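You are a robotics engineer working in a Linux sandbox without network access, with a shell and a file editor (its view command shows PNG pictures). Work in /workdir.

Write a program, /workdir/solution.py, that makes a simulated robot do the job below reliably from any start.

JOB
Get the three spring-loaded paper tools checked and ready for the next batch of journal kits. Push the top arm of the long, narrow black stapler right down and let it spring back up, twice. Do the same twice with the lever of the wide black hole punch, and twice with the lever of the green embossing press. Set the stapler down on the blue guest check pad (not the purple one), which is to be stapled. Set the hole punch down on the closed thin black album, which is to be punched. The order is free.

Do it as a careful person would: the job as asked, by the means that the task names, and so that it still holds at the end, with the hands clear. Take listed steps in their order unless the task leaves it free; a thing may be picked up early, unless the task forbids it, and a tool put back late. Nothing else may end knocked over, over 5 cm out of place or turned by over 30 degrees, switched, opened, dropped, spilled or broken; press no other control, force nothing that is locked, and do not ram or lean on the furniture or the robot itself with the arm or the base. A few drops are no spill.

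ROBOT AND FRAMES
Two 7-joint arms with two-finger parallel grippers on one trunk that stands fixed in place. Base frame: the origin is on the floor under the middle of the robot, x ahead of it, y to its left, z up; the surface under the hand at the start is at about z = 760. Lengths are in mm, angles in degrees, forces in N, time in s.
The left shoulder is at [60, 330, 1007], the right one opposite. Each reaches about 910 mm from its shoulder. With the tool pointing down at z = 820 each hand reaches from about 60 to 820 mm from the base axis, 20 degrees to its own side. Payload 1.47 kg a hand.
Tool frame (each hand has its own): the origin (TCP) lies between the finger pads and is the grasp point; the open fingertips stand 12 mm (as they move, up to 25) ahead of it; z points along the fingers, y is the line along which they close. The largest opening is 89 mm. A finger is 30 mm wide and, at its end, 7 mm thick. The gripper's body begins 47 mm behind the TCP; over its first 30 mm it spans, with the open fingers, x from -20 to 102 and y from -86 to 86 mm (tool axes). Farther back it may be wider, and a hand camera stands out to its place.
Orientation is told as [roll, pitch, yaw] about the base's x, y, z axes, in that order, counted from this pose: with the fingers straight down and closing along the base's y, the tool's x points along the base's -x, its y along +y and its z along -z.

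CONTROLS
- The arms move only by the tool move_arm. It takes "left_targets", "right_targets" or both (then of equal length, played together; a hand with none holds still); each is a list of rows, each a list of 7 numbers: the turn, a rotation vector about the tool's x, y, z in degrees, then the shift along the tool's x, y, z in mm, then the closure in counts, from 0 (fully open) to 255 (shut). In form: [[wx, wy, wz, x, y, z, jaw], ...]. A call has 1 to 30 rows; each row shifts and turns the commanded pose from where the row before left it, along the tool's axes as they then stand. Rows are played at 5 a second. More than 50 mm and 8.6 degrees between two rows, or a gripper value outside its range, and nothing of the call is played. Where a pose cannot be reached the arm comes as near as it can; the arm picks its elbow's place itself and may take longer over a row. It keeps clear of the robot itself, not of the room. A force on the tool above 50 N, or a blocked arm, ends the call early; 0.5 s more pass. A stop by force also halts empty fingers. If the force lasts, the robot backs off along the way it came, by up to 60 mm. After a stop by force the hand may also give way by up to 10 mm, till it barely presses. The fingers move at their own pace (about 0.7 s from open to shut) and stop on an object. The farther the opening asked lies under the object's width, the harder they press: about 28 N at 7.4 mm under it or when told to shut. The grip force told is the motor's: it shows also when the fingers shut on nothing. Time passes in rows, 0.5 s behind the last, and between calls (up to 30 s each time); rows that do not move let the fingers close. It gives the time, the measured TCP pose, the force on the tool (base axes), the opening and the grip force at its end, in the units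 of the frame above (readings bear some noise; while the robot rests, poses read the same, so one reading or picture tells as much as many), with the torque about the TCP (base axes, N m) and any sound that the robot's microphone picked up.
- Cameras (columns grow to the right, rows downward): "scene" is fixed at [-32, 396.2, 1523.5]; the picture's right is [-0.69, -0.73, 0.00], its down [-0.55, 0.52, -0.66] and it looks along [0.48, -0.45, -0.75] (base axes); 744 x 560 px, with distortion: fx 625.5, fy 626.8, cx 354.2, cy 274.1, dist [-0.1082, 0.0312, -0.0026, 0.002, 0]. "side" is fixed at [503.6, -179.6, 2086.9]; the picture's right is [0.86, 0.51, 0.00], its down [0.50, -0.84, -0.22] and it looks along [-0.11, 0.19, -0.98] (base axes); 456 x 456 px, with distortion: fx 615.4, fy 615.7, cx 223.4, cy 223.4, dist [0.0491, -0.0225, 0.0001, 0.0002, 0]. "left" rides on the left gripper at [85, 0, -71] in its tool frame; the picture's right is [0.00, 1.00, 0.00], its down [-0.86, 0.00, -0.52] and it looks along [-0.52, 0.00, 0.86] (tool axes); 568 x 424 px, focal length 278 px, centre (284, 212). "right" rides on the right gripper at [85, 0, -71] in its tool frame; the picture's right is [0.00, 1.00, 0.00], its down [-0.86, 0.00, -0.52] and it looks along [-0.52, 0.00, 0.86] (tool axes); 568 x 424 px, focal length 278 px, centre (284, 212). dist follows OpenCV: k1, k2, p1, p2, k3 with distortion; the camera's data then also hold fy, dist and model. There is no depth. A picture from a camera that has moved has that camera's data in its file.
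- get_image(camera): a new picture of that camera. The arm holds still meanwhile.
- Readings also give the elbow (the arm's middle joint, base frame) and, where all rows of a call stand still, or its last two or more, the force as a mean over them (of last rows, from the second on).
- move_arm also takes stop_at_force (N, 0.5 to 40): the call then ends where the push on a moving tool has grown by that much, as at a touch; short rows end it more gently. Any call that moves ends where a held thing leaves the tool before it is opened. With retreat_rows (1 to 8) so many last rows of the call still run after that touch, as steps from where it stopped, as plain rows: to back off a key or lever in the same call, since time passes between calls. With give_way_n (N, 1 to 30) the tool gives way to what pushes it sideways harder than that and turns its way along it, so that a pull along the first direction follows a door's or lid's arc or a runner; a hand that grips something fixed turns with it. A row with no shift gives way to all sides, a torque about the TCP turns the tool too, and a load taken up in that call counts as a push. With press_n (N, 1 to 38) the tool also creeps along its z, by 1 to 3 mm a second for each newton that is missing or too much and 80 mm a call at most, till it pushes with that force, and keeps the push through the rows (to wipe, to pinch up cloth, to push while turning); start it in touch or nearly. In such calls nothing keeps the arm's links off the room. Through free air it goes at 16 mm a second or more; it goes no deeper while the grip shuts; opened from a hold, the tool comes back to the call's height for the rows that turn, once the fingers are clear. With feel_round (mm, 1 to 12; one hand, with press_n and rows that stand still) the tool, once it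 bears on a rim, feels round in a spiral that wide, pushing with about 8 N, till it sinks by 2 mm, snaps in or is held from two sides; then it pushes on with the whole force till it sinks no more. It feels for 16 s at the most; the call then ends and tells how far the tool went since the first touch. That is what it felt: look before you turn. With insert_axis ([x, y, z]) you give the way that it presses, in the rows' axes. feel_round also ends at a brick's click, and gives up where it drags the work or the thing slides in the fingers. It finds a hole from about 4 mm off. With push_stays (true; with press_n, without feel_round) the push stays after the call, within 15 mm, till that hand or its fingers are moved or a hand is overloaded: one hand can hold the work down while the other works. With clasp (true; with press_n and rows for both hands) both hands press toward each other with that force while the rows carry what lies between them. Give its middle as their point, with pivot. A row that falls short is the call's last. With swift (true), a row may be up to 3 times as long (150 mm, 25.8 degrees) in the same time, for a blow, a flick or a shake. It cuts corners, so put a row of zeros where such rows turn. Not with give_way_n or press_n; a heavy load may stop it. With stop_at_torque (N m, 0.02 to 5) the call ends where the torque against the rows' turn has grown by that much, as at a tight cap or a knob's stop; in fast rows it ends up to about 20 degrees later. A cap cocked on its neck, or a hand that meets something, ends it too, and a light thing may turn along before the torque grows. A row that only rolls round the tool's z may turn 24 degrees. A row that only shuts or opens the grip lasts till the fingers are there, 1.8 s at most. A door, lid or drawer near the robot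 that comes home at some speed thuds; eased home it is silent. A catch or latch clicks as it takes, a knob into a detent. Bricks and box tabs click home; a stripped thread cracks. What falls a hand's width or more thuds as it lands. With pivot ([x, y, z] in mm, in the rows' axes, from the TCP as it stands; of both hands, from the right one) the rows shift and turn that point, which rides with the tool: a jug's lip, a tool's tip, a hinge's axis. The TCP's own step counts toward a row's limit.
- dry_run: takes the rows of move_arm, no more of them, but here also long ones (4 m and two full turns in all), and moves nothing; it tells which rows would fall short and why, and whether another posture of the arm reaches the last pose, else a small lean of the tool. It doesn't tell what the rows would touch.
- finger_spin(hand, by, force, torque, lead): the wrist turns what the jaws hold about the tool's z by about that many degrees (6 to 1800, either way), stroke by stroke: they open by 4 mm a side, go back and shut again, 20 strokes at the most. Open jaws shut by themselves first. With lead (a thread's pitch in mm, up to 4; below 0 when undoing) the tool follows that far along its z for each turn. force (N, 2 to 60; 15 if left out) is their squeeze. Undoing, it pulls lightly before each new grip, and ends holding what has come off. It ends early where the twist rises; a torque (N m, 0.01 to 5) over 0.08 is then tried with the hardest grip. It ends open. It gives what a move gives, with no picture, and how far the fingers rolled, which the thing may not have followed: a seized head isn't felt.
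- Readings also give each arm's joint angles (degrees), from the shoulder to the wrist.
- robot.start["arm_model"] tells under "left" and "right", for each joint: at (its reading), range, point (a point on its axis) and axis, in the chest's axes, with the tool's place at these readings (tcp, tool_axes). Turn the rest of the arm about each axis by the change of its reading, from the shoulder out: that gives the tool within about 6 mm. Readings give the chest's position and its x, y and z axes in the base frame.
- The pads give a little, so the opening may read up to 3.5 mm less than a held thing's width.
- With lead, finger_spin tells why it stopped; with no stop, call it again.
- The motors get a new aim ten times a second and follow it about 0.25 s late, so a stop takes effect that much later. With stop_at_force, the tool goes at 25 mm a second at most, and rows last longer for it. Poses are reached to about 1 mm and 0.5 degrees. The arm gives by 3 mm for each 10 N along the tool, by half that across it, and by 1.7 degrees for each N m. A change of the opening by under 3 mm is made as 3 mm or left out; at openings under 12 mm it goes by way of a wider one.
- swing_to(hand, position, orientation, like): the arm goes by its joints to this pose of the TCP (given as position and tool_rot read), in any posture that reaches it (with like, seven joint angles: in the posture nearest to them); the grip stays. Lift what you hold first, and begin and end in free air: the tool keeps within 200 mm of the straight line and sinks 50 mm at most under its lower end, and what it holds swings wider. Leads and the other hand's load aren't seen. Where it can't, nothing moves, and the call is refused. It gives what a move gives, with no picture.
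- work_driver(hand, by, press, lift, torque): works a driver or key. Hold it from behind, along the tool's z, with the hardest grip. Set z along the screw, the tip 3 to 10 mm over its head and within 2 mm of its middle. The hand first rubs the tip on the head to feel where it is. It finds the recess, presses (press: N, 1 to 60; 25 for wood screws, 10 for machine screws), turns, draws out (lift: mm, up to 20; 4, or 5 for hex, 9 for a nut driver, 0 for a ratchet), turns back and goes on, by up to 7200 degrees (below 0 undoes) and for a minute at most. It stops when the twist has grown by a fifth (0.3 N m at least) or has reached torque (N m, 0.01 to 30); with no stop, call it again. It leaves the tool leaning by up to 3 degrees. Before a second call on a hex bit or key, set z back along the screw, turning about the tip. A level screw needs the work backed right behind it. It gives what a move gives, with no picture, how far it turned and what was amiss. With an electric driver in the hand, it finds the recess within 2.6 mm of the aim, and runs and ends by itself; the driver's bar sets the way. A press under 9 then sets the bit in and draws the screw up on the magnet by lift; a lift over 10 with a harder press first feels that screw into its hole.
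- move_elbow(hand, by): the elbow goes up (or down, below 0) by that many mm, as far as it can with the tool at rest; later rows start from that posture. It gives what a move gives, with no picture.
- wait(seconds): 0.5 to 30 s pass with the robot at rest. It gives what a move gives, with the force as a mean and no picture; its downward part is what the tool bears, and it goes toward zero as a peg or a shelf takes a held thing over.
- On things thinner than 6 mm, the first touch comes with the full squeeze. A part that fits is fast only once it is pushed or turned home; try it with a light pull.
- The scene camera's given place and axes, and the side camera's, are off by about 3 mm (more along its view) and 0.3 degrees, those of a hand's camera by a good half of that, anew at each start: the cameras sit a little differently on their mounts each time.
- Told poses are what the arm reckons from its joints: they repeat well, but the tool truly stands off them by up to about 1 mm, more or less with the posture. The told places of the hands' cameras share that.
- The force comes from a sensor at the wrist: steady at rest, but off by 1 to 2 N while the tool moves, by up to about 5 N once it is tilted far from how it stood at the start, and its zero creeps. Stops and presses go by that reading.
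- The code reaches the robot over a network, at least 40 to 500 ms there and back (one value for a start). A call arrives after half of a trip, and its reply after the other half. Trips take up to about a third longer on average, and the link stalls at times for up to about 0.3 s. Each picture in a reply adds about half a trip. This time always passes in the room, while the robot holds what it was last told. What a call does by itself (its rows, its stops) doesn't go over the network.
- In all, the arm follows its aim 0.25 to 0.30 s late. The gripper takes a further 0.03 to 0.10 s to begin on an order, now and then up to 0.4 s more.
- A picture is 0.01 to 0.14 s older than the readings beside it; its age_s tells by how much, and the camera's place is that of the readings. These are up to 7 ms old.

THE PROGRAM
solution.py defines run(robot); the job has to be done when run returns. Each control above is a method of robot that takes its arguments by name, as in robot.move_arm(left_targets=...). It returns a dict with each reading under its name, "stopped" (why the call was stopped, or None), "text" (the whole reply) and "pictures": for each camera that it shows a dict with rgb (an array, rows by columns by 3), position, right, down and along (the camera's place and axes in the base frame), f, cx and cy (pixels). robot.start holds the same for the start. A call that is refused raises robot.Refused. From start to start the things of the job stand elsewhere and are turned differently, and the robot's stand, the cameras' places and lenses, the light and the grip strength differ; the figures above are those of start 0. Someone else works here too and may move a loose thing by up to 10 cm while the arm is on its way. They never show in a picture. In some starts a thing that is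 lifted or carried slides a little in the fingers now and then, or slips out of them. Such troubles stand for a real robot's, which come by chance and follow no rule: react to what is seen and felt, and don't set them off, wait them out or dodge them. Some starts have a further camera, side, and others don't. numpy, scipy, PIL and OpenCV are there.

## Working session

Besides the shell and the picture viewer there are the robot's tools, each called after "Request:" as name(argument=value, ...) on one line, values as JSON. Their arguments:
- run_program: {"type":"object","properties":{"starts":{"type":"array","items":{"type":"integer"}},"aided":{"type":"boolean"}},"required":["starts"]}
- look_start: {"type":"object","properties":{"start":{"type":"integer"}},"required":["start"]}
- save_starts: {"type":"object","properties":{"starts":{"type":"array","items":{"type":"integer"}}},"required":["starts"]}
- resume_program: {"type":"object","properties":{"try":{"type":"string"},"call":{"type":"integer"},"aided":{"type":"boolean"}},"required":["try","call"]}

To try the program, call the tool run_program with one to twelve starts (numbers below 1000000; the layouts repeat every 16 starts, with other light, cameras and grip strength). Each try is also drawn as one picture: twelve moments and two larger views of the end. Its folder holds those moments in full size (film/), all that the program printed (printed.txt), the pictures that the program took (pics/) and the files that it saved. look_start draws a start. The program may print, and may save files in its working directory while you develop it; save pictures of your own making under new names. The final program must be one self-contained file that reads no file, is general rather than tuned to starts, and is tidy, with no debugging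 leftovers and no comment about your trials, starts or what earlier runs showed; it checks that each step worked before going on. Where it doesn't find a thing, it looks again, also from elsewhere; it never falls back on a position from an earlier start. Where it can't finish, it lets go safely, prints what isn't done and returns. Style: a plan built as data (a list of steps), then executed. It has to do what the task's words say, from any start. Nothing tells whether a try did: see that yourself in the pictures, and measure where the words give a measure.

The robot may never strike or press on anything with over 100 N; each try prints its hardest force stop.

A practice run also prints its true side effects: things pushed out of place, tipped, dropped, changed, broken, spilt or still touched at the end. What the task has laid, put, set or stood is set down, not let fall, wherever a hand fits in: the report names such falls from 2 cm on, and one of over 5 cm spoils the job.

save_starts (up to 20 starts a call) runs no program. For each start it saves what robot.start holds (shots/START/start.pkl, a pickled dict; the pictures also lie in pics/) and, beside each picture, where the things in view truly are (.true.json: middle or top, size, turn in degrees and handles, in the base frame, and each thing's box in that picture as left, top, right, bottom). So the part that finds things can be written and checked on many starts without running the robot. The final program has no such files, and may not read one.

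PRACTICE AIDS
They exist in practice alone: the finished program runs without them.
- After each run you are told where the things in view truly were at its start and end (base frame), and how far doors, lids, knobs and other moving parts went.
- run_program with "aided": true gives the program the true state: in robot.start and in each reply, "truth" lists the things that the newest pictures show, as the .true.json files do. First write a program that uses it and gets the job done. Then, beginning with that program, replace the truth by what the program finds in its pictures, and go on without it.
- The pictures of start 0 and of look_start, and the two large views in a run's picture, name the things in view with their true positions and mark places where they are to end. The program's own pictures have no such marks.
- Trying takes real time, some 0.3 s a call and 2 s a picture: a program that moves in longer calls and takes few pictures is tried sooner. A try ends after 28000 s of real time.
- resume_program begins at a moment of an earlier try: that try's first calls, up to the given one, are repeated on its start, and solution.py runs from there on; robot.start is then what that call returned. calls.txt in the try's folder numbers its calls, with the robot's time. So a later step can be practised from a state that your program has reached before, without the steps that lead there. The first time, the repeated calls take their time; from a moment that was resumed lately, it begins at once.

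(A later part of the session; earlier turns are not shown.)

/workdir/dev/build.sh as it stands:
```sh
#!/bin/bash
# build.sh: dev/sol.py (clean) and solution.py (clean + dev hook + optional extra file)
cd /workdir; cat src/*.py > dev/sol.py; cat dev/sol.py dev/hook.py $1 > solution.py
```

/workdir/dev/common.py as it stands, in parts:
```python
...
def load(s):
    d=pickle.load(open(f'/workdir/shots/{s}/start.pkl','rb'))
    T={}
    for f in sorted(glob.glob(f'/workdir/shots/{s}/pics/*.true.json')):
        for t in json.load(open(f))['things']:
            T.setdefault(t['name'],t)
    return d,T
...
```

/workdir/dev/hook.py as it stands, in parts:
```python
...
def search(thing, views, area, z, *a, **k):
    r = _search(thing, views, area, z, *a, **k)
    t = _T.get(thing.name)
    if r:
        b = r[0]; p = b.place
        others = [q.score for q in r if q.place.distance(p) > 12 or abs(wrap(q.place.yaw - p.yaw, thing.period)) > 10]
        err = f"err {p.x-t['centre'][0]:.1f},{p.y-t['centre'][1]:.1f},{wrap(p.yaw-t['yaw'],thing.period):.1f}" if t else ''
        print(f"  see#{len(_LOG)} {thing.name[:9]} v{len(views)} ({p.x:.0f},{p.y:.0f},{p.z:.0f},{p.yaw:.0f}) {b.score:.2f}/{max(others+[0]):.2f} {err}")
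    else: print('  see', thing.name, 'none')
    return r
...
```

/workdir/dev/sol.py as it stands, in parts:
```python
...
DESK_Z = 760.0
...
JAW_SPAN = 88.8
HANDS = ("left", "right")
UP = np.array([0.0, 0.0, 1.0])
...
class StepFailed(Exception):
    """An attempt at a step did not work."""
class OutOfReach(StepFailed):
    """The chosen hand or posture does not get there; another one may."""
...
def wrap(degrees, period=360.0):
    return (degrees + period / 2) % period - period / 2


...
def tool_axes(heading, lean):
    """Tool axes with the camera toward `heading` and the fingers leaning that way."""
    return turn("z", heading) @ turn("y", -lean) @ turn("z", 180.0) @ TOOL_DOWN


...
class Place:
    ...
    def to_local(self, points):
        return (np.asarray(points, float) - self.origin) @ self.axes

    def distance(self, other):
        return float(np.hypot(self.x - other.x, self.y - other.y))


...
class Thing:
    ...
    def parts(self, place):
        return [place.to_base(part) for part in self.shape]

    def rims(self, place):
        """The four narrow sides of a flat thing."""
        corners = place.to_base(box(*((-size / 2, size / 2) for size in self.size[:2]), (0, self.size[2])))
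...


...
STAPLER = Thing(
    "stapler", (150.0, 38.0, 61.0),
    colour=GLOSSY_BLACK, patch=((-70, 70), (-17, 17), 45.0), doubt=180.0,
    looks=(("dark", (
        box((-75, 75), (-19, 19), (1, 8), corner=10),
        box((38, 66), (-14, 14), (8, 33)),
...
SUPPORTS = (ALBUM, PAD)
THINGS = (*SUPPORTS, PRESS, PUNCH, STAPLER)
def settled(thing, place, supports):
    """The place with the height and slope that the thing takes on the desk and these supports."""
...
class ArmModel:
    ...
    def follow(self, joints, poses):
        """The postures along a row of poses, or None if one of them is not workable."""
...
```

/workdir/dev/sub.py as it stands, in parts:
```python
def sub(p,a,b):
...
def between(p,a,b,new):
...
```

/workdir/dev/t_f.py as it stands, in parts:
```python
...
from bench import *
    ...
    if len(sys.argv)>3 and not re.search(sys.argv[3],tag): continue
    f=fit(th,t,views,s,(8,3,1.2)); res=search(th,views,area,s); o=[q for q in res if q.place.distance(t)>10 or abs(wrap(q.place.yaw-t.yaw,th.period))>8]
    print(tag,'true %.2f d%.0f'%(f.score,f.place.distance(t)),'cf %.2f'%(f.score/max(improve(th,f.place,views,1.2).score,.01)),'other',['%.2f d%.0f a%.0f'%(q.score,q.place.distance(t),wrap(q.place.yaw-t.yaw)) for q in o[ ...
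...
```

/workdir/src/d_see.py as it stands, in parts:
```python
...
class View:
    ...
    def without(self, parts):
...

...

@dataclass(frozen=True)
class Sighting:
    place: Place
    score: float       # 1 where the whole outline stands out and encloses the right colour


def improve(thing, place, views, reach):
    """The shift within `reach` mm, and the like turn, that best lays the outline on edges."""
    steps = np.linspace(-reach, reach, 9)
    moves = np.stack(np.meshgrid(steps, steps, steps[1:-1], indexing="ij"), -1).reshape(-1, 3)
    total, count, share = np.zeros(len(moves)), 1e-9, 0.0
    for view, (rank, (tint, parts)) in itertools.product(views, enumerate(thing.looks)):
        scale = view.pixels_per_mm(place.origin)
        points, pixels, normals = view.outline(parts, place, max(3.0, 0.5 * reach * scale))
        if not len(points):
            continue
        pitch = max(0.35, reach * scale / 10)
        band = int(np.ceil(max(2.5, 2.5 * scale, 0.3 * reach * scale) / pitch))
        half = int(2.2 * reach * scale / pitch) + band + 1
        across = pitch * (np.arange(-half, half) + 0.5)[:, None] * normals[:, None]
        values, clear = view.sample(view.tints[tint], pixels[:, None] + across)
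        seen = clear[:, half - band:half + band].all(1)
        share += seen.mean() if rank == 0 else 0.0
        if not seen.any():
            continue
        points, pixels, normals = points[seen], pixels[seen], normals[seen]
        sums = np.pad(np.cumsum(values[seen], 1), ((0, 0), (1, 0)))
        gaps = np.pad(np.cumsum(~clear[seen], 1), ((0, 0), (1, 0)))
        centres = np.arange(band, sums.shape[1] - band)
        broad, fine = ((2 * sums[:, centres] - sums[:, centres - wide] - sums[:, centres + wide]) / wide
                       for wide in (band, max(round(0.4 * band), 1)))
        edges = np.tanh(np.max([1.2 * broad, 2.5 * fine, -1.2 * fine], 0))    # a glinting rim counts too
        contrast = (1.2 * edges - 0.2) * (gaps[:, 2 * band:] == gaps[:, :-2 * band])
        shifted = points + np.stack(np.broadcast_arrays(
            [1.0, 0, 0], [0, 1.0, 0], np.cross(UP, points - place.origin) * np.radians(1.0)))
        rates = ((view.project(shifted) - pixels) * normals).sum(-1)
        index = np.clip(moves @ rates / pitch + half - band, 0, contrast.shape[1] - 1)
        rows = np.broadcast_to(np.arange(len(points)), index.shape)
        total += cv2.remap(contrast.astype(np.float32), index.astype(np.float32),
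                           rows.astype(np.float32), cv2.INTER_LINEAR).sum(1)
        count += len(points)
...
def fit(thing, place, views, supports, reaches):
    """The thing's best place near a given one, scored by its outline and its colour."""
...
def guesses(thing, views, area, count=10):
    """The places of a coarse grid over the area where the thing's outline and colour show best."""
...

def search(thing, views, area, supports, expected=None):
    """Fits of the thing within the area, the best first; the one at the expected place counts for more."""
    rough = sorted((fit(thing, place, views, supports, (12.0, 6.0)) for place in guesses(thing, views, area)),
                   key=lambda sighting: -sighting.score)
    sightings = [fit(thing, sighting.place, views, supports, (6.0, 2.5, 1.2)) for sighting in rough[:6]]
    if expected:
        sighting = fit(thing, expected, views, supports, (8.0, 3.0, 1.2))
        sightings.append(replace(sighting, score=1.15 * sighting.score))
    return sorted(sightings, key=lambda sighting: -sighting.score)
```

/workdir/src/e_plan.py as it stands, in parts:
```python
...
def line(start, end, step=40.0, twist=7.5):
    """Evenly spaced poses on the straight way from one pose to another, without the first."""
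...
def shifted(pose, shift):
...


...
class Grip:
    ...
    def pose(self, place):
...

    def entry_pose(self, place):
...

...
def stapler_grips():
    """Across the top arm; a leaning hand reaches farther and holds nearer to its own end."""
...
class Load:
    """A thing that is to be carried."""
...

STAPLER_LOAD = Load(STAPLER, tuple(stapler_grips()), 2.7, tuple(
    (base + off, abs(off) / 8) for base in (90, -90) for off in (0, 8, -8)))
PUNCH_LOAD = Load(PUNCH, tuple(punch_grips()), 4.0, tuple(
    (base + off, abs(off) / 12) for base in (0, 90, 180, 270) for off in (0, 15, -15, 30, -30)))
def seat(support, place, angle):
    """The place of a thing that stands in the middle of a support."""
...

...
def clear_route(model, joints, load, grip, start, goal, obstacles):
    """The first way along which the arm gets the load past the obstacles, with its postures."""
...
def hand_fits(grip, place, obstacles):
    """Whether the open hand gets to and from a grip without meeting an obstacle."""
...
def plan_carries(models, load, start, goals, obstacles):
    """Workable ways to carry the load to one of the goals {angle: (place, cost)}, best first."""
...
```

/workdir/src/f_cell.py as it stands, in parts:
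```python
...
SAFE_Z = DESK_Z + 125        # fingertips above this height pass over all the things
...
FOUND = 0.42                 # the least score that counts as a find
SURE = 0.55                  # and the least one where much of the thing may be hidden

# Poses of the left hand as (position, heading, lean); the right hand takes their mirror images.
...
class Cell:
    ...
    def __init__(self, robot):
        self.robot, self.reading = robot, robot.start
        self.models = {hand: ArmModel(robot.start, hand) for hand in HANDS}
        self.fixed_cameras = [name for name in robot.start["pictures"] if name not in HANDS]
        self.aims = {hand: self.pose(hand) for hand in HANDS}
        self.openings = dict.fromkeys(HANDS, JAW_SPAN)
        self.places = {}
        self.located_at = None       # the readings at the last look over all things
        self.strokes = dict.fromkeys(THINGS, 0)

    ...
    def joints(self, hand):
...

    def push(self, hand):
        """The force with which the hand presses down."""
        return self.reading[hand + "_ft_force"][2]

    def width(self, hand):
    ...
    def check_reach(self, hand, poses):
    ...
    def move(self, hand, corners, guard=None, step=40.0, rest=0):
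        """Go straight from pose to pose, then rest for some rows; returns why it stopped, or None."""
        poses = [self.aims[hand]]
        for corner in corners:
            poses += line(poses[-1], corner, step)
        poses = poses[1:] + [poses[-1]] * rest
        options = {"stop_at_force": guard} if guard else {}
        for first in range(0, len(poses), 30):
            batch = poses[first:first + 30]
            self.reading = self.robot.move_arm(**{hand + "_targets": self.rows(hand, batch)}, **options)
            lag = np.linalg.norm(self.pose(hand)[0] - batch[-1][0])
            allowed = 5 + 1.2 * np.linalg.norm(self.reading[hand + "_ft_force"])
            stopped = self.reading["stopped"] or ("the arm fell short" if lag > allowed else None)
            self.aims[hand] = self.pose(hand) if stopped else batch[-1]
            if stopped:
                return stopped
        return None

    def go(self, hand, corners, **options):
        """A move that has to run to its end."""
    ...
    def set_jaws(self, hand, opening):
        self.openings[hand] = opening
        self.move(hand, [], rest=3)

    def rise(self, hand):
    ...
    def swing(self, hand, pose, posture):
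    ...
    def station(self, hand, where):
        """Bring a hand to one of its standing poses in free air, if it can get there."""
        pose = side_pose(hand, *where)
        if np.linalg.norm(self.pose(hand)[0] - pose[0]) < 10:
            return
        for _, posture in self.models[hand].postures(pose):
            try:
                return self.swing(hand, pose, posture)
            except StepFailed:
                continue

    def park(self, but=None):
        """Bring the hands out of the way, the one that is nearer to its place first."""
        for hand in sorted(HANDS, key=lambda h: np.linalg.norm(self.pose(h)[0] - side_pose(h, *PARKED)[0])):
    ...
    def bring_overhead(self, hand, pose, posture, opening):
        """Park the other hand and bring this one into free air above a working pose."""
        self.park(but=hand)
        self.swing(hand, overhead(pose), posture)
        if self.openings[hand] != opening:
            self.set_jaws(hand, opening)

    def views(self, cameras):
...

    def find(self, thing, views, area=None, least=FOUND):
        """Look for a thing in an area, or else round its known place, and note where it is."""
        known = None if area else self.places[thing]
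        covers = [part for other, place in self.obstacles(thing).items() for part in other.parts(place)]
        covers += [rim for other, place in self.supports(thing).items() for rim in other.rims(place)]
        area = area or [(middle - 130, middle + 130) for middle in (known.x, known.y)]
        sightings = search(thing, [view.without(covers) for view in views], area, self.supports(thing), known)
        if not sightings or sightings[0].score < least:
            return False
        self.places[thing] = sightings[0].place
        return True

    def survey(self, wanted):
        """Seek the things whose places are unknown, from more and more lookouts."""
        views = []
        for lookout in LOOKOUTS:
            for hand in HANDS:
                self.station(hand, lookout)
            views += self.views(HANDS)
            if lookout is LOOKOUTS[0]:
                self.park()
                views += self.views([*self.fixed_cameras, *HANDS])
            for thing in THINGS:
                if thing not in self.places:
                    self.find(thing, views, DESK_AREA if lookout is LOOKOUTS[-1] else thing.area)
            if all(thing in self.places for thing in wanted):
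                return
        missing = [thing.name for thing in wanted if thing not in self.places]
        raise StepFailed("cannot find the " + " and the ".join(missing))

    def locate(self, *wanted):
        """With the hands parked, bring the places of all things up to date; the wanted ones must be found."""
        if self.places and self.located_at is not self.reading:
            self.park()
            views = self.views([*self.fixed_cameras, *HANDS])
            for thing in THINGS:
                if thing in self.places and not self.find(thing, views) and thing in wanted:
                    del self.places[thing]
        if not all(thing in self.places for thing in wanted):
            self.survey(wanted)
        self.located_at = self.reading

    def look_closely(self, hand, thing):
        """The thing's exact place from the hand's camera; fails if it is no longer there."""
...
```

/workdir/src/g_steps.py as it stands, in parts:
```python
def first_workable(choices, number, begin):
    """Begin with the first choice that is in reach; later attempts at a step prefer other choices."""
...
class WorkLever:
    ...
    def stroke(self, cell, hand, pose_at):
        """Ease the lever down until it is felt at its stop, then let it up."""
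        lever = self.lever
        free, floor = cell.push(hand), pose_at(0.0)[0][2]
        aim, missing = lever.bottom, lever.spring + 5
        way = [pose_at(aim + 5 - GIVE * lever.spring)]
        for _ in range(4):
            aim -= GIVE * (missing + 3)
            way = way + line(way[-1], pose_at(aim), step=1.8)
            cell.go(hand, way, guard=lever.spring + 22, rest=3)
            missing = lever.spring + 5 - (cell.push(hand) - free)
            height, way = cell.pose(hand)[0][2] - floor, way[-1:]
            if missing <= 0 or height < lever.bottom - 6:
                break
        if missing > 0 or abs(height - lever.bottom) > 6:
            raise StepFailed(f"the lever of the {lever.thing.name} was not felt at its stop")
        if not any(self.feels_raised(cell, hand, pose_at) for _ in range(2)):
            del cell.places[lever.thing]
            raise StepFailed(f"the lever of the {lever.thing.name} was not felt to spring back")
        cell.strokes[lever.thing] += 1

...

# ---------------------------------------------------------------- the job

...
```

View /workdir/view/a.png

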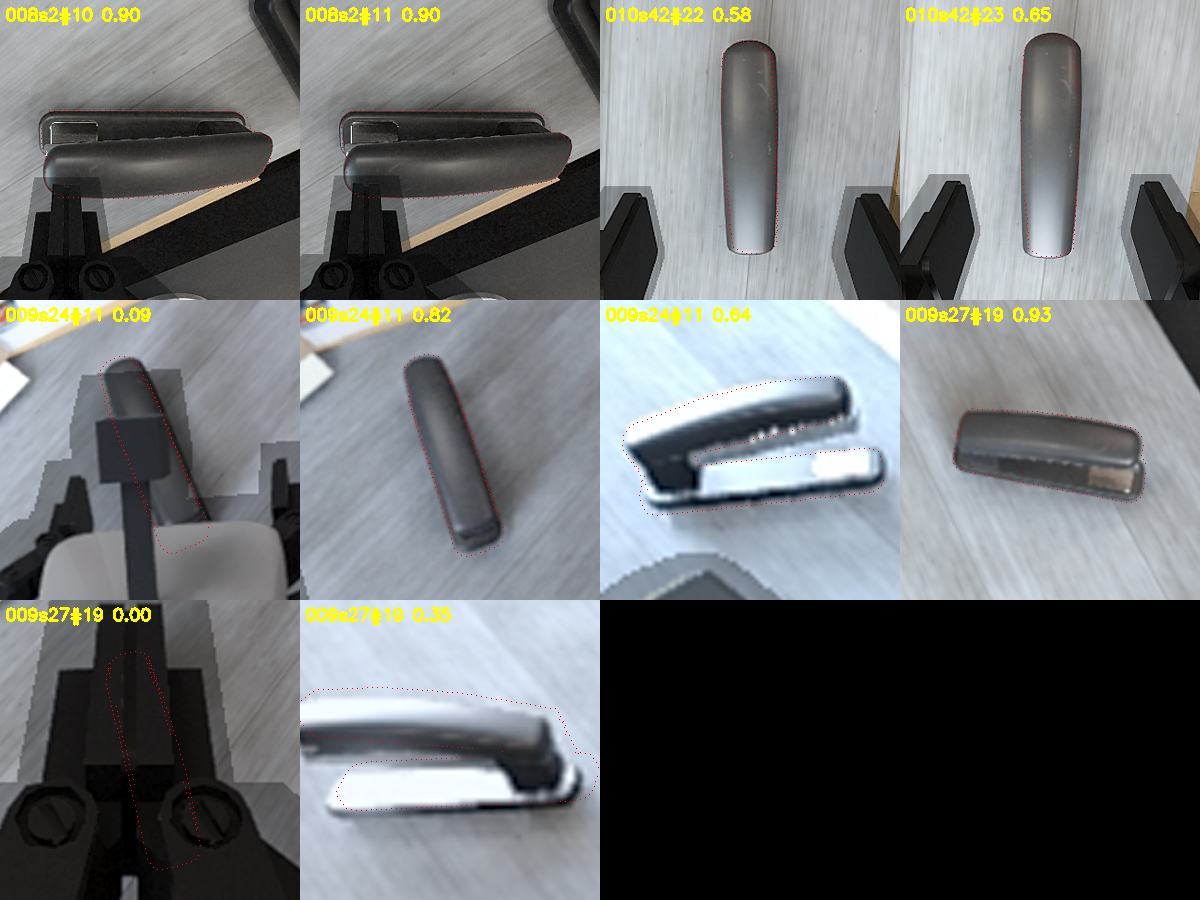

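```bash
cd /workdir/dev && python - <<'E'
from sub import *
between('src/d_see.py','def search(','',r'''def search(thing, views, area, supports, expected=None, favour=0.0):
    """Fits of the thing within the area; the one at the expected place gets a favour on its score."""
    rough = sorted((fit(thing, place, views, supports, (12.0, 6.0)) for place in guesses(thing, views, area)),
                   key=lambda sighting: -sighting.score)
    sightings = [fit(thing, sighting.place, views, supports, (6.0, 2.5, 1.2)) for sighting in rough[:6]]
    if expected:
        sighting = fit(thing, expected, views, supports, (8.0, 3.0, 1.2))
        sightings.append(replace(sighting, score=sighting.score + favour))
    return sightings


''')
sub('src/f_cell.py','''SURE = 0.55                  # and the least one where much of the thing may be hidden
''','')
sub('src/f_cell.py','''        self.located_at = None ''','''        self.misses = {thing: [] for thing in THINGS}      # places where a thing turned out not to be
        self.located_at = None ''')
sub('src/f_cell.py','''    def push(self, hand):
        """The force with which the hand presses down."""
        return self.reading[hand + "_ft_force"][2]
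''','''    def force(self, hand):
        return np.array(self.reading[hand + "_ft_force"], float)

    def push(self, hand):
        """The force with which the hand presses down."""
        return self.force(hand)[2]
''')
sub('src/f_cell.py','np.linalg.norm(self.reading[hand + "_ft_force"])','np.linalg.norm(self.force(hand))')
sub('src/f_cell.py','''        self.openings[hand] = opening
        self.move(hand, [], rest=3)
''','''        if opening != self.openings[hand]:
            self.openings[hand] = opening
            self.move(hand, [], rest=3)
''')
sub('src/f_cell.py','''        if self.openings[hand] != opening:
            self.set_jaws(hand, opening)
''','''        self.set_jaws(hand, opening)
''')
sub('src/f_cell.py','''            try:
                return self.swing(hand, pose, posture)
            except StepFailed:
                continue
''','''            try:
                self.swing(hand, pose, posture)
            except StepFailed:
                continue
            return self.set_jaws(hand, JAW_SPAN)
''')
between('src/f_cell.py','    def find(','    def survey(',r'''    def find(self, thing, views, area=None):
        """Look for a thing in an area, or else round its known place, and note where it is."""
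        obstacles, supports = self.obstacles(thing), self.supports(thing)
        covers = [part for other, place in obstacles.items() for part in other.parts(place)]
        covers += [rim for other, place in supports.items() for rim in other.rims(place)]
        views = [view.without(covers) for view in views]
        if area:
            sightings, misses = search(thing, views, area, supports), self.misses[thing]
        else:
            known, misses = self.places[thing], []
            covered = thing in SUPPORTS and any(known.distance(place) < 70 for place in obstacles.values())
            around = [(middle - 130, middle + 130) for middle in (known.x, known.y)]
            sightings = search(thing, views, around, supports, known, favour=0.22 if covered else 0.08)
        sightings = [sighting for sighting in sightings if sighting.score >= FOUND]
        if sightings:
            self.places[thing] = max(sightings, key=lambda sighting: sighting.score - 0.15 * sum(
                sighting.place.distance(miss) < 40 for miss in misses)).place
        return bool(sightings)

    def forget(self, thing):
        """Give up a thing's place, so that it is sought anew."""
        self.misses[thing].append(self.places.pop(thing))

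''')
sub('src/f_cell.py','''thing in wanted:
                    del self.places[thing]''','''thing in wanted:
                    self.forget(thing)''')
sub('src/f_cell.py','''            del self.places[thing]
            raise''','''            self.forget(thing)
            raise''')
sub('src/g_steps.py','''        if missing > 0 or abs(height - lever.bottom) > 6:
''','''        if missing > 0 or abs(height - lever.bottom) > 6:
            cell.forget(lever.thing)
''')
sub('src/g_steps.py','del cell.places[lever.thing]','cell.forget(lever.thing)')
between('src/g_steps.py','@dataclass(frozen=True)\nclass SetOn','# ---------------------------------------------------------------- the job',r'''@dataclass(frozen=True)
class SetOn:
    """Carry a load to the middle of a support and set it down there."""
    load: Load
    support: Thing

    def __str__(self):
        return f"set the {self.load.thing.name} on the {self.support.name}"

    def holds(self, cell):
        """Whether the load was last seen standing flat near the middle of the support."""
        if self.load.thing not in cell.places or self.support not in cell.places:
            return False
        offset = cell.places[self.support].to_local(cell.places[self.load.thing].origin)
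        return bool((np.abs(offset) < 0.22 * np.array(self.support.size))[:2].all())

    def attempt(self, cell, number):
        thing = self.load.thing
        cell.locate(thing, self.support)
        if self.holds(cell):
            return
        carries = plan_carries(cell.models, self.load, cell.places[thing], self.goals(cell), cell.obstacles(thing))
        transfer = first_workable([Transfer(cell, self, carry) for carry in carries], number, Transfer.approach)
        try:
            transfer.take()
            transfer.bring()
        finally:
            transfer.let_go()
        cell.locate(thing, self.support)
        if not self.holds(cell):
            raise StepFailed(f"the {thing.name} is not seen on the {self.support.name}")

    def goals(self, cell):
        return {angle: (seat(self.support, cell.places[self.support], angle), cost)
                for angle, cost in self.load.turns}


class Transfer:
    """One try at a SetOn step, with one hand and one grip."""

    def __init__(self, cell, step, carry):
        self.cell, self.step, self.carry = cell, step, carry
        self.load, self.thing, self.hand, self.grip = step.load, step.load.thing, carry.hand, carry.grip
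        self.legs = []           # what is left of the load's way, in short pieces
        self.empty_push = 0.0

    def approach(self):
        """Bring the open hand to where it enters the grip, looking at the load on the way."""
        cell, hand, grip = self.cell, self.hand, self.grip
        cell.bring_overhead(hand, grip.entry_pose(cell.places[self.thing]), self.carry.posture, grip.opening)
        place = cell.look_closely(hand, self.thing)
        entry = grip.entry_pose(place)
        self.plan_way(place, [entry, grip.pose(place)])
        cell.go(hand, [shifted(entry, max(SAFE_Z + 25 - entry[0][2], 0) * UP)], step=25.0)
        cell.go(hand, [grip.entry_pose(cell.look_closely(hand, self.thing))], guard=6.0)
        cell.look_closely(hand, self.thing)
        return self

    def plan_way(self, start, way_in=()):
        """Find a clear way for the load, from the start to above the support, that the arm can follow."""
        cell, hand, grip, model = self.cell, self.hand, self.grip, self.cell.models[self.hand]
        track = model.follow(cell.joints(hand), line(cell.pose(hand), grip.pose(start)))
        goals, obstacles = self.step.goals(cell), cell.obstacles(self.thing)
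        for angle in sorted(goals, key=lambda angle: abs(wrap(angle - self.carry.angle)))[:3]:
            goal = goals[angle][0]
            if track and hand_fits(grip, goal, obstacles):
                places = clear_route(model, track[-1], self.load, grip, start, goal, obstacles)[0]
                if places:
                    marks = [*places[::4], places[-1], goal]
                    cell.check_reach(hand, [*way_in, *map(grip.pose, marks), grip.entry_pose(goal)])
                    self.legs = [places[first:first + 2] for first in range(0, len(places), 2)]
                    return
        raise OutOfReach(f"there is no clear way for the {self.thing.name}")

    def weight(self):
        """The weight that hangs on the hand; below zero where the hand presses down."""
        return self.empty_push - self.cell.push(self.hand)

    def check_grip(self, trouble):
        if abs(self.cell.width(self.hand) - self.grip.width) > 7:
            raise StepFailed(f"the {self.thing.name} {trouble}")

    def take(self):
        """Close the fingers on the load and lift it, checking its width and its weight."""
        cell, hand, place = self.cell, self.hand, self.cell.places[self.thing]
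        self.empty_push = cell.push(hand)
        cell.go(hand, [self.grip.entry_pose(place), self.grip.pose(place)], guard=7.0, rest=3)
        self.empty_push = cell.push(hand)
        cell.set_jaws(hand, 0.0)
        self.check_grip("is not between the fingers")
        self.shift([replace(place, z=place.z + 22)], guard=self.load.weight + 8)

    def shift(self, places, guard):
        """Move the load through some places and check that it hangs free in the fingers."""
        stopped = self.cell.move(self.hand, map(self.grip.pose, places), guard=guard, rest=3)
        self.cell.places[self.thing] = places[0 if stopped else -1]
        self.check_grip("slipped out of the fingers")
        if stopped or self.weight() < 0.6 * self.load.weight:
            raise StepFailed(f"the {self.thing.name} does not hang free")

    def bring(self):
        """Carry the load over the support, following the support if that has been moved meanwhile."""
        cell, support = self.cell, self.step.support
        for _ in range(4):
            aimed_at = cell.places[support]
            while self.legs and cell.places[support].distance(aimed_at) < 10:
                before = cell.force(self.hand)
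                self.shift(self.legs.pop(0), guard=5.0)
                if np.linalg.norm(cell.force(self.hand) - before) > 1.3:
                    raise StepFailed(f"the {self.thing.name} touches something on its way")
                if len(self.legs) in (0, 4):
                    cell.find(support, cell.views([*cell.fixed_cameras, *HANDS]))
            if cell.places[support].distance(aimed_at) < 10:
                return
            self.plan_way(replace(cell.places[self.thing], z=support.size[2] + cell.places[support].z))

    def lower(self):
        """Lower the load until its weight is borne; above its seat, until it is pressed flat."""
        cell, hand = self.cell, self.hand
        seated, lowest = (level + self.grip.point[2] for level in (cell.places[self.thing].z, DESK_Z - 1))
        cell.move(hand, [shifted(cell.aims[hand], min(seated + 4 - cell.aims[hand][0][2], 0) * UP)],
                  guard=self.weight() + 4, rest=3)
        for _ in range(20):
            height = cell.pose(hand)[0][2]
            if self.weight() < (-0.5 if height < seated + 1.5 else -3.5) or height < lowest:
                return
            cell.move(hand, [shifted(cell.aims[hand], -1.8 * UP)], rest=3)

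    def let_go(self):
        """Set down whatever hangs on the hand, open it, and take it out the way it came in."""
        cell, hand, grip = self.cell, self.hand, self.grip
        cell.places[self.thing] = settled(self.thing, cell.places[self.thing], cell.supports(self.thing))
        if cell.openings[hand] == 0 and self.weight() > 0.6:
            self.lower()
        cell.set_jaws(hand, grip.opening)
        tcp, tool = cell.aims[hand]
        way_out = tool @ tool_axes(grip.heading, grip.lean).T @ grip.entry
        cell.move(hand, [(tcp + 1.3 * way_out, tool)], guard=8.0)


''')
sub('src/g_steps.py','''        self.empty_push = cell.push(hand)
        cell.go(hand, [self.grip.entry_pose(place), self''','''        cell.go(hand, [self.grip.entry_pose(place), self''')
sub('dev/hook.py','''    if r:
        b = r[0]''','''    r = sorted(r, key=lambda q: -q.score)
    if r:
        b = r[0]''')
sub('dev/t_f.py','res=search(th,views,area,s);','res=sorted(search(th,views,area,s),key=lambda q:-q.score);')
sub('src/e_plan.py','STAPLER_LOAD = Load(STAPLER, tuple(stapler_grips()), 2.7','STAPLER_LOAD = Load(STAPLER, tuple(stapler_grips()), 2.4')
E
./build.sh; cd ..; grep -h -A1 "w=3[45]\.\|w=4[34]\." runs/0{08,09,10}*/dev.txt | grep "move_ . n=4" | awk '{print $0}' | cut -c1-110 | grep "82[4-9]\.[0-9]\] F" | head -40
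```

```text
   150.6 move_ l n=4 p=[329.3 -11.2 824.5] F=[-0.5 -0.9 -3.6] T=[-0.16, 0.16, 0.0] w=44.0    | ho [374.  37. 8
   210.1 move_ l n=4 p=[500.3 187.1 825.1] F=[-0.8 -0.3 -2.4] T=[0.01, -0.09, -0.02] w=35.2    | st [500. 189.
   151.2 move_ l n=4 p=[486.3 173.5 824.3] F=[-0.2  0.5 -3.3] T=[0.22, -0.16, 0.0] w=44.4    | ho [442. 125. 7
   204.3 move_ l n=4 p=[568.5 432.9 825.4] F=[ 0.   0.1 -2.2] T=[0.01, 0.01, -0.03] w=35.2    | st [568. 428. 
   107.1 move_ l n=4 p=[435.2 425.8 825.8] F=[-0.2 -0.4 -2.4] T=[0.03, -0.03, 0.01] w=35.2    | st [436. 422. 
   143.3 move_ l n=4 p=[ 417.4 -116.7  825.9] F=[-0.2 -0.8 -3.8] T=[0.05, 0.22, 0.09] w=44.1    | ho [ 486. -1
   192.1 move_ l n=4 p=[374.1 153.6 826.1] F=[-0.3  0.1 -2.2] T=[0.02, -0.07, 0.02] w=35.3    | st [373. 152. 
   233.8 move_ l n=4 p=[445.2 108.9 825.5] F=[-0.2 -0.4 -2.5] T=[0.1, -0.06, -0.01] w=35.3    | st [446. 113. 
   273.2 move_ l n=4 p=[540.3  58.9 824.5] F=[-0.4 -0.3 -2.3] T=[0.07, -0.07, 0.01] w=35.3    | st [544.  63. grep: runs/008*/dev.txt: No such file or directory
```

```bash
cd /workdir && sed -i 's/tuple(punch_grips()), 4.0/tuple(punch_grips()), 3.7/' src/e_plan.py && dev/build.sh
```

```text
(no output)
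```

Request:
run_program(starts=[42,44,36,37,39,40], aided=true)

```text
start 42: the program ran to its end; ended at 278 s after 149 calls; force stops 0; side effects: none; picture: runs/011_start42/film.png
truly, at the start (base frame, mm): stapler arm middle [437.0, 422.0, 801.0], turned to -0.0 degrees (shut 0.0, open 9.0); hole punch lever middle [485.0, 124.0, 818.0], turned to -0.0 degrees (shut 0.0, open 16.0); embossing press lever middle [468.0, -180.0, 808.0], turned to -13.0 degrees (shut -13.0, open 0.0); stapler middle [437.0, 421.0, 776.0], turned 95.0 degrees; guest check pad middle [730.0, 103.0, 771.0], turned -126.0 degrees; hole punch middle [487.0, 134.0, 779.0], turned -13.0 degrees; black album middle [718.0, -75.0, 766.0], turned 92.0 degrees; embossing press middle [485.0, -180.0, 781.0], turned -90.0 degrees; sleigh envelope middle [704.0, 326.0, 765.0], turned -113.0 degrees; grey receipt card middle [724.0, 413.0, 769.0], turned -92.0 degrees; teddy bear envelope middle [743.0, 318.0, 766.0], turned -113.0 degrees; manila tag card middle [724.0, 466.0, 768.0], turned -80.0 degrees; black album cover middle [718.0, -72.0, 771.0], turned to -0.0 degrees (shut 0.0, open 178.0); kraft backing card middle [675.0, -235.0, 760.0], turned -92.0 degrees
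truly, at the end (base frame, mm): stapler arm middle [730.0, 103.0, 815.0], turned to -0.0 degrees (shut 0.0, open 9.0); hole punch lever middle [719.0, -85.0, 830.0], turned to -0.0 degrees (shut 0.0, open 16.0); embossing press lever middle [468.0, -180.0, 808.0], turned to -13.0 degrees (shut -13.0, open 0.0); stapler middle [731.0, 102.0, 790.0], turned 144.0 degrees; guest check pad middle [730.0, 103.0, 770.0], turned -126.0 degrees; hole punch middle [719.0, -75.0, 791.0], turned 2.0 degrees; black album middle [718.0, -75.0, 766.0], turned 92.0 degrees
truly, parts that move: stapler arm turns from 0 (shut) to 9 (open) degrees: -0 at the start, -0 to 9 on the way, -0 at the end; hole punch lever turns from 0 (shut) to 16 (open) degrees: -0 at the start, -0 to 16 on the way, -0 at the end; embossing press lever turns from -13 (shut) to 0 (open) degrees: -13 at the start, -13 to 0 on the way, -13 at the end; black album cover turns from 0 (shut) to 178 (open) degrees: -0 at the start, -0 to -0 on the way, -0 at the end; top check of the blue pad turns from 0 (shut) to 170 (open) degrees: -0 at the start, -0 to -0 on the way, -0 at the end; top check of the purple pad turns from 0 (shut) to 170 (open) degrees: -0 at the start, -0 to -0 on the way, -0 at the end

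start 44: the program ran to its end; ended at 265 s after 145 calls; force stops 0; side effects: none; picture: runs/011_start44/film.png
truly, at the start (base frame, mm): stapler arm middle [372.0, 152.0, 801.0], turned to -0.0 degrees (shut 0.0, open 9.0); hole punch lever middle [487.0, -127.0, 818.0], turned to -0.0 degrees (shut 0.0, open 16.0); embossing press lever middle [467.0, -330.0, 808.0], turned to -13.0 degrees (shut -13.0, open 0.0); stapler middle [373.0, 153.0, 776.0], turned -114.0 degrees; guest check pad middle [730.0, -47.0, 771.0], turned -126.0 degrees; hole punch middle [483.0, -117.0, 779.0], turned 20.0 degrees; black album middle [652.0, -230.0, 766.0], turned -180.0 degrees; embossing press middle [485.0, -330.0, 781.0], turned -90.0 degrees; black album cover middle [648.0, -230.0, 771.0], turned to -0.0 degrees (shut 0.0, open 178.0); kraft backing card middle [675.0, -385.0, 760.0], turned -92.0 degrees
truly, at the end (base frame, mm): stapler arm middle [731.0, -43.0, 815.0], turned to -0.0 degrees (shut 0.0, open 9.0); hole punch lever middle [656.0, -239.0, 830.0], turned to -0.0 degrees (shut 0.0, open 16.0); embossing press lever middle [468.0, -330.0, 808.0], turned to -13.0 degrees (shut -13.0, open 0.0); stapler middle [730.0, -42.0, 790.0], turned -36.0 degrees; guest check pad middle [730.0, -47.0, 770.0], turned -126.0 degrees; hole punch middle [656.0, -228.0, 791.0], turned 1.0 degrees; black album middle [652.0, -230.0, 766.0], turned -180.0 degrees; embossing press middle [485.0, -330.0, 781.0], turned -90.0 degrees
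truly, parts that move: stapler arm turns from 0 (shut) to 9 (open) degrees: -0 at the start, -0 to 9 on the way, -0 at the end; hole punch lever turns from 0 (shut) to 16 (open) degrees: -0 at the start, -0 to 16 on the way, -0 at the end; embossing press lever turns from -13 (shut) to 0 (open) degrees: -13 at the start, -13 to 0 on the way, -13 at the end; black album cover turns from 0 (shut) to 178 (open) degrees: -0 at the start, -0 to -0 on the way, -0 at the end; top check of the blue pad turns from 0 (shut) to 170 (open) degrees: -0 at the start, -0 to -0 on the way, -0 at the end; top check of the purple pad turns from 0 (shut) to 170 (open) degrees: -0 at the start, -0 to -0 on the way, -0 at the end

start 36: the program ran to its end; ended at 330 s after 166 calls; force stops 0; side effects: none; picture: runs/011_start36/film.png
truly, at the start (base frame, mm): stapler arm middle [325.0, 113.0, 801.0], turned to -0.0 degrees (shut 0.0, open 9.0); hole punch lever middle [397.0, -59.0, 818.0], turned to -0.0 degrees (shut 0.0, open 16.0); embossing press lever middle [418.0, -230.0, 808.0], turned to -13.0 degrees (shut -13.0, open 0.0); stapler middle [324.0, 112.0, 776.0], turned 35.0 degrees; guest check pad middle [680.0, 53.0, 771.0], turned -126.0 degrees; hole punch middle [400.0, -69.0, 779.0], turned -166.0 degrees; black album middle [626.0, -84.0, 766.0], turned 88.0 degrees; embossing press middle [435.0, -230.0, 781.0], turned -90.0 degrees; kraft backing card middle [625.0, -285.0, 760.0], turned -92.0 degrees; black album cover middle [626.0, -81.0, 771.0], turned to -0.0 degrees (shut 0.0, open 178.0); framed journal card middle [625.0, -430.0, 760.0], turned -2.0 degrees
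truly, at the end (base frame, mm): stapler arm middle [677.0, 56.0, 815.0], turned to -0.0 degrees (shut 0.0, open 9.0); hole punch lever middle [629.0, -72.0, 830.0], turned to -0.0 degrees (shut 0.0, open 16.0); embossing press lever middle [418.0, -230.0, 808.0], turned to -13.0 degrees (shut -13.0, open 0.0); stapler middle [679.0, 55.0, 790.0], turned 144.0 degrees; guest check pad middle [679.0, 53.0, 770.0], turned -126.0 degrees; hole punch middle [628.0, -83.0, 791.0], turned 176.0 degrees; black album middle [627.0, -84.0, 766.0], turned 88.0 degrees; embossing press middle [435.0, -230.0, 781.0], turned -90.0 degrees; framed journal card middle [625.0, -430.0, 760.0], turned -2.0 degrees
truly, parts that move: stapler arm turns from 0 (shut) to 9 (open) degrees: -0 at the start, -0 to 9 on the way, -0 at the end; hole punch lever turns from 0 (shut) to 16 (open) degrees: -0 at the start, -0 to 16 on the way, -0 at the end; embossing press lever turns from -13 (shut) to 0 (open) degrees: -13 at the start, -13 to 0 on the way, -13 at the end; black album cover turns from 0 (shut) to 178 (open) degrees: -0 at the start, -0 to -0 on the way, -0 at the end; top check of the blue pad turns from 0 (shut) to 170 (open) degrees: -0 at the start, -0 to -0 on the way, -0 at the end; top check of the purple pad turns from 0 (shut) to 170 (open) degrees: -0 at the start, -0 to -0 on the way, -0 at the end
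set the hole punch on the black album: the hole punch is not seen on the black album
set the hole punch on the black album: no hand gets there
set the hole punch on the black album: no hand gets there
set the hole punch on the black album: no hand gets there
set the hole punch on the black album: no hand gets there
set the hole punch on the black album: no hand gets there
set the hole punch on the black album: no hand gets there
set the hole punch on the black album: no hand gets there
set the hole punch on the black album: no hand gets there
NOT DONE: set the hole punch on the black album (no hand gets there)

start 37: the program ran to its end; ended at 314 s after 148 calls; force stops 0; side effects: none; picture: runs/011_start37/film.png
truly, at the start (base frame, mm): stapler arm middle [340.0, 270.0, 801.0], turned to -0.0 degrees (shut 0.0, open 9.0); hole punch lever middle [426.0, -19.0, 818.0], turned to -0.0 degrees (shut 0.0, open 16.0); embossing press lever middle [417.0, -330.0, 808.0], turned to -13.0 degrees (shut -13.0, open 0.0); stapler middle [339.0, 269.0, 776.0], turned 28.0 degrees; guest check pad middle [680.0, -47.0, 771.0], turned -126.0 degrees; hole punch middle [422.0, -28.0, 779.0], turned 155.0 degrees; black album middle [637.0, -216.0, 766.0], turned 87.0 degrees; embossing press middle [435.0, -330.0, 781.0], turned -90.0 degrees; black album cover middle [637.0, -213.0, 771.0], turned to -0.0 degrees (shut 0.0, open 178.0); kraft backing card middle [625.0, -385.0, 760.0], turned -92.0 degrees; top check of the blue pad middle [675.0, -44.0, 774.0], turned to -0.0 degrees (shut 0.0, open 170.0); top check of the purple pad middle [683.0, -43.0, 767.0], turned to -0.0 degrees (shut 0.0, open 170.0); guest check pad middle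 [688.0, -45.0, 764.0], turned -115.0 degrees; sleigh envelope middle [654.0, 176.0, 765.0], turned -113.0 degrees
truly, at the end (base frame, mm): stapler arm middle [681.0, -46.0, 815.0], turned to -0.0 degrees (shut 0.0, open 9.0); hole punch lever middle [653.0, -213.0, 830.0], turned to -0.0 degrees (shut 0.0, open 16.0); embossing press lever middle [418.0, -330.0, 808.0], turned to -13.0 degrees (shut -13.0, open 0.0); stapler middle [680.0, -45.0, 790.0], turned -35.0 degrees; guest check pad middle [680.0, -47.0, 770.0], turned -126.0 degrees; hole punch middle [643.0, -213.0, 791.0], turned 90.0 degrees; black album middle [637.0, -216.0, 766.0], turned 87.0 degrees; embossing press middle [435.0, -330.0, 781.0], turned -90.0 degrees; kraft backing card middle [625.0, -385.0, 760.0], turned -92.0 degrees
truly, parts that move: stapler arm turns from 0 (shut) to 9 (open) degrees: -0 at the start, -0 to 9 on the way, -0 at the end; hole punch lever turns from 0 (shut) to 16 (open) degrees: -0 at the start, -0 to 16 on the way, -0 at the end; embossing press lever turns from -13 (shut) to 0 (open) degrees: -13 at the start, -13 to 0 on the way, -13 at the end; black album cover turns from 0 (shut) to 178 (open) degrees: -0 at the start, -0 to -0 on the way, -0 at the end; top check of the blue pad turns from 0 (shut) to 170 (open) degrees: -0 at the start, -0 to -0 on the way, -0 at the end; top check of the purple pad turns from 0 (shut) to 170 (open) degrees: -0 at the start, -0 to -0 on the way, -0 at the end

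start 39: the program ran to its end; ended at 401 s after 185 calls; force stops 0; side effects: none; picture: runs/011_start39/film.png
truly, at the start (base frame, mm): stapler arm middle [559.0, 128.0, 801.0], turned to -0.0 degrees (shut 0.0, open 9.0); hole punch lever middle [393.0, 52.0, 818.0], turned to -0.0 degrees (shut 0.0, open 16.0); embossing press lever middle [468.0, -280.0, 808.0], turned to -13.0 degrees (shut -13.0, open 0.0); stapler middle [559.0, 130.0, 776.0], turned -95.0 degrees; guest check pad middle [730.0, 3.0, 771.0], turned -126.0 degrees; hole punch middle [393.0, 42.0, 779.0], turned -178.0 degrees; black album middle [676.0, -134.0, 766.0], turned 88.0 degrees; embossing press middle [485.0, -280.0, 781.0], turned -90.0 degrees; sleigh envelope middle [704.0, 226.0, 765.0], turned -113.0 degrees; teddy bear envelope middle [743.0, 218.0, 766.0], turned -113.0 degrees; grey receipt card middle [724.0, 313.0, 769.0], turned -92.0 degrees; black album cover middle [676.0, -131.0, 771.0], turned to -0.0 degrees (shut 0.0, open 178.0); top check of the blue pad middle [725.0, 6.0, 774.0], turned to -0.0 degrees (shut 0.0, open 170.0)
truly, at the end (base frame, mm): stapler arm middle [736.0, -2.0, 815.0], turned to -0.0 degrees (shut 0.0, open 9.0); hole punch lever middle [679.0, -123.0, 830.0], turned to -0.0 degrees (shut 0.0, open 16.0); embossing press lever middle [468.0, -280.0, 808.0], turned to -13.0 degrees (shut -13.0, open 0.0); stapler middle [735.0, -1.0, 790.0], turned -35.0 degrees; guest check pad middle [730.0, 3.0, 770.0], turned -126.0 degrees; hole punch middle [678.0, -133.0, 791.0], turned 173.0 degrees; black album middle [677.0, -134.0, 766.0], turned 88.0 degrees; embossing press middle [485.0, -280.0, 781.0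], turned -90.0 degrees
truly, parts that move: stapler arm turns from 0 (shut) to 9 (open) degrees: -0 at the start, -0 to 9 on the way, -0 at the end; hole punch lever turns from 0 (shut) to 16 (open) degrees: -0 at the start, -0 to 16 on the way, -0 at the end; embossing press lever turns from -13 (shut) to 0 (open) degrees: -13 at the start, -13 to 0 on the way, -13 at the end; black album cover turns from 0 (shut) to 178 (open) degrees: -0 at the start, -0 to -0 on the way, -0 at the end; top check of the blue pad turns from 0 (shut) to 170 (open) degrees: -0 at the start, -0 to -0 on the way, -0 at the end; top check of the purple pad turns from 0 (shut) to 170 (open) degrees: -0 at the start, -0 to -0 on the way, -0 at the end
set the hole punch on the black album: the hole punch does not hang free
set the hole punch on the black album: the hole punch is not seen on the black album
set the hole punch on the black album: no hand gets there
set the hole punch on the black album: no hand gets there
set the hole punch on the black album: no hand gets there
set the hole punch on the black album: no hand gets there
set the hole punch on the black album: no hand gets there
set the hole punch on the black album: no hand gets there
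set the hole punch on the black album: no hand gets there
NOT DONE: set the hole punch on the black album (no hand gets there)

start 40: the program ran to its end; ended at 359 s after 190 calls; force stops 0; side effects: none; picture: runs/011_start40/film.png
truly, at the start (base frame, mm): stapler arm middle [569.0, 338.0, 801.0], turned to -0.0 degrees (shut 0.0, open 9.0); hole punch lever middle [437.0, 127.0, 818.0], turned to -0.0 degrees (shut 0.0, open 16.0); embossing press lever middle [518.0, -230.0, 808.0], turned to -13.0 degrees (shut -13.0, open 0.0); stapler middle [570.0, 337.0, 776.0], turned 151.0 degrees; guest check pad middle [780.0, 53.0, 771.0], turned -126.0 degrees; hole punch middle [439.0, 117.0, 779.0], turned -166.0 degrees; black album middle [726.0, -84.0, 766.0], turned 88.0 degrees; embossing press middle [535.0, -230.0, 781.0], turned -90.0 degrees; black album cover middle [726.0, -81.0, 771.0], turned to -0.0 degrees (shut 0.0, open 178.0)
truly, at the end (base frame, mm): stapler arm middle [783.0, 54.0, 815.0], turned to -0.0 degrees (shut 0.0, open 9.0); hole punch lever middle [697.0, -47.0, 830.0], turned to -0.0 degrees (shut 0.0, open 16.0); embossing press lever middle [518.0, -230.0, 808.0], turned to -13.0 degrees (shut -13.0, open 0.0); stapler middle [785.0, 54.0, 790.0], turned 145.0 degrees; guest check pad middle [780.0, 53.0, 770.0], turned -126.0 degrees; hole punch middle [696.0, -57.0, 791.0], turned 178.0 degrees; black album middle [727.0, -84.0, 766.0], turned 87.0 degrees
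truly, parts that move: stapler arm turns from 0 (shut) to 9 (open) degrees: -0 at the start, -0 to 9 on the way, -0 at the end; hole punch lever turns from 0 (shut) to 16 (open) degrees: -0 at the start, -0 to 16 on the way, -0 at the end; embossing press lever turns from -13 (shut) to 0 (open) degrees: -13 at the start, -13 to 0 on the way, -13 at the end; black album cover turns from 0 (shut) to 178 (open) degrees: -0 at the start, -0 to -0 on the way, -0 at the end; top check of the blue pad turns from 0 (shut) to 170 (open) degrees: -0 at the start, -0 to -0 on the way, -0 at the end; top check of the purple pad turns from 0 (shut) to 170 (open) degrees: -0 at the start, -0 to -0 on the way, -0 at the end
set the hole punch on the black album: the hole punch does not hang free
set the hole punch on the black album: the hole punch slipped out of the fingers
set the hole punch on the black album: the hole punch does not hang free
```

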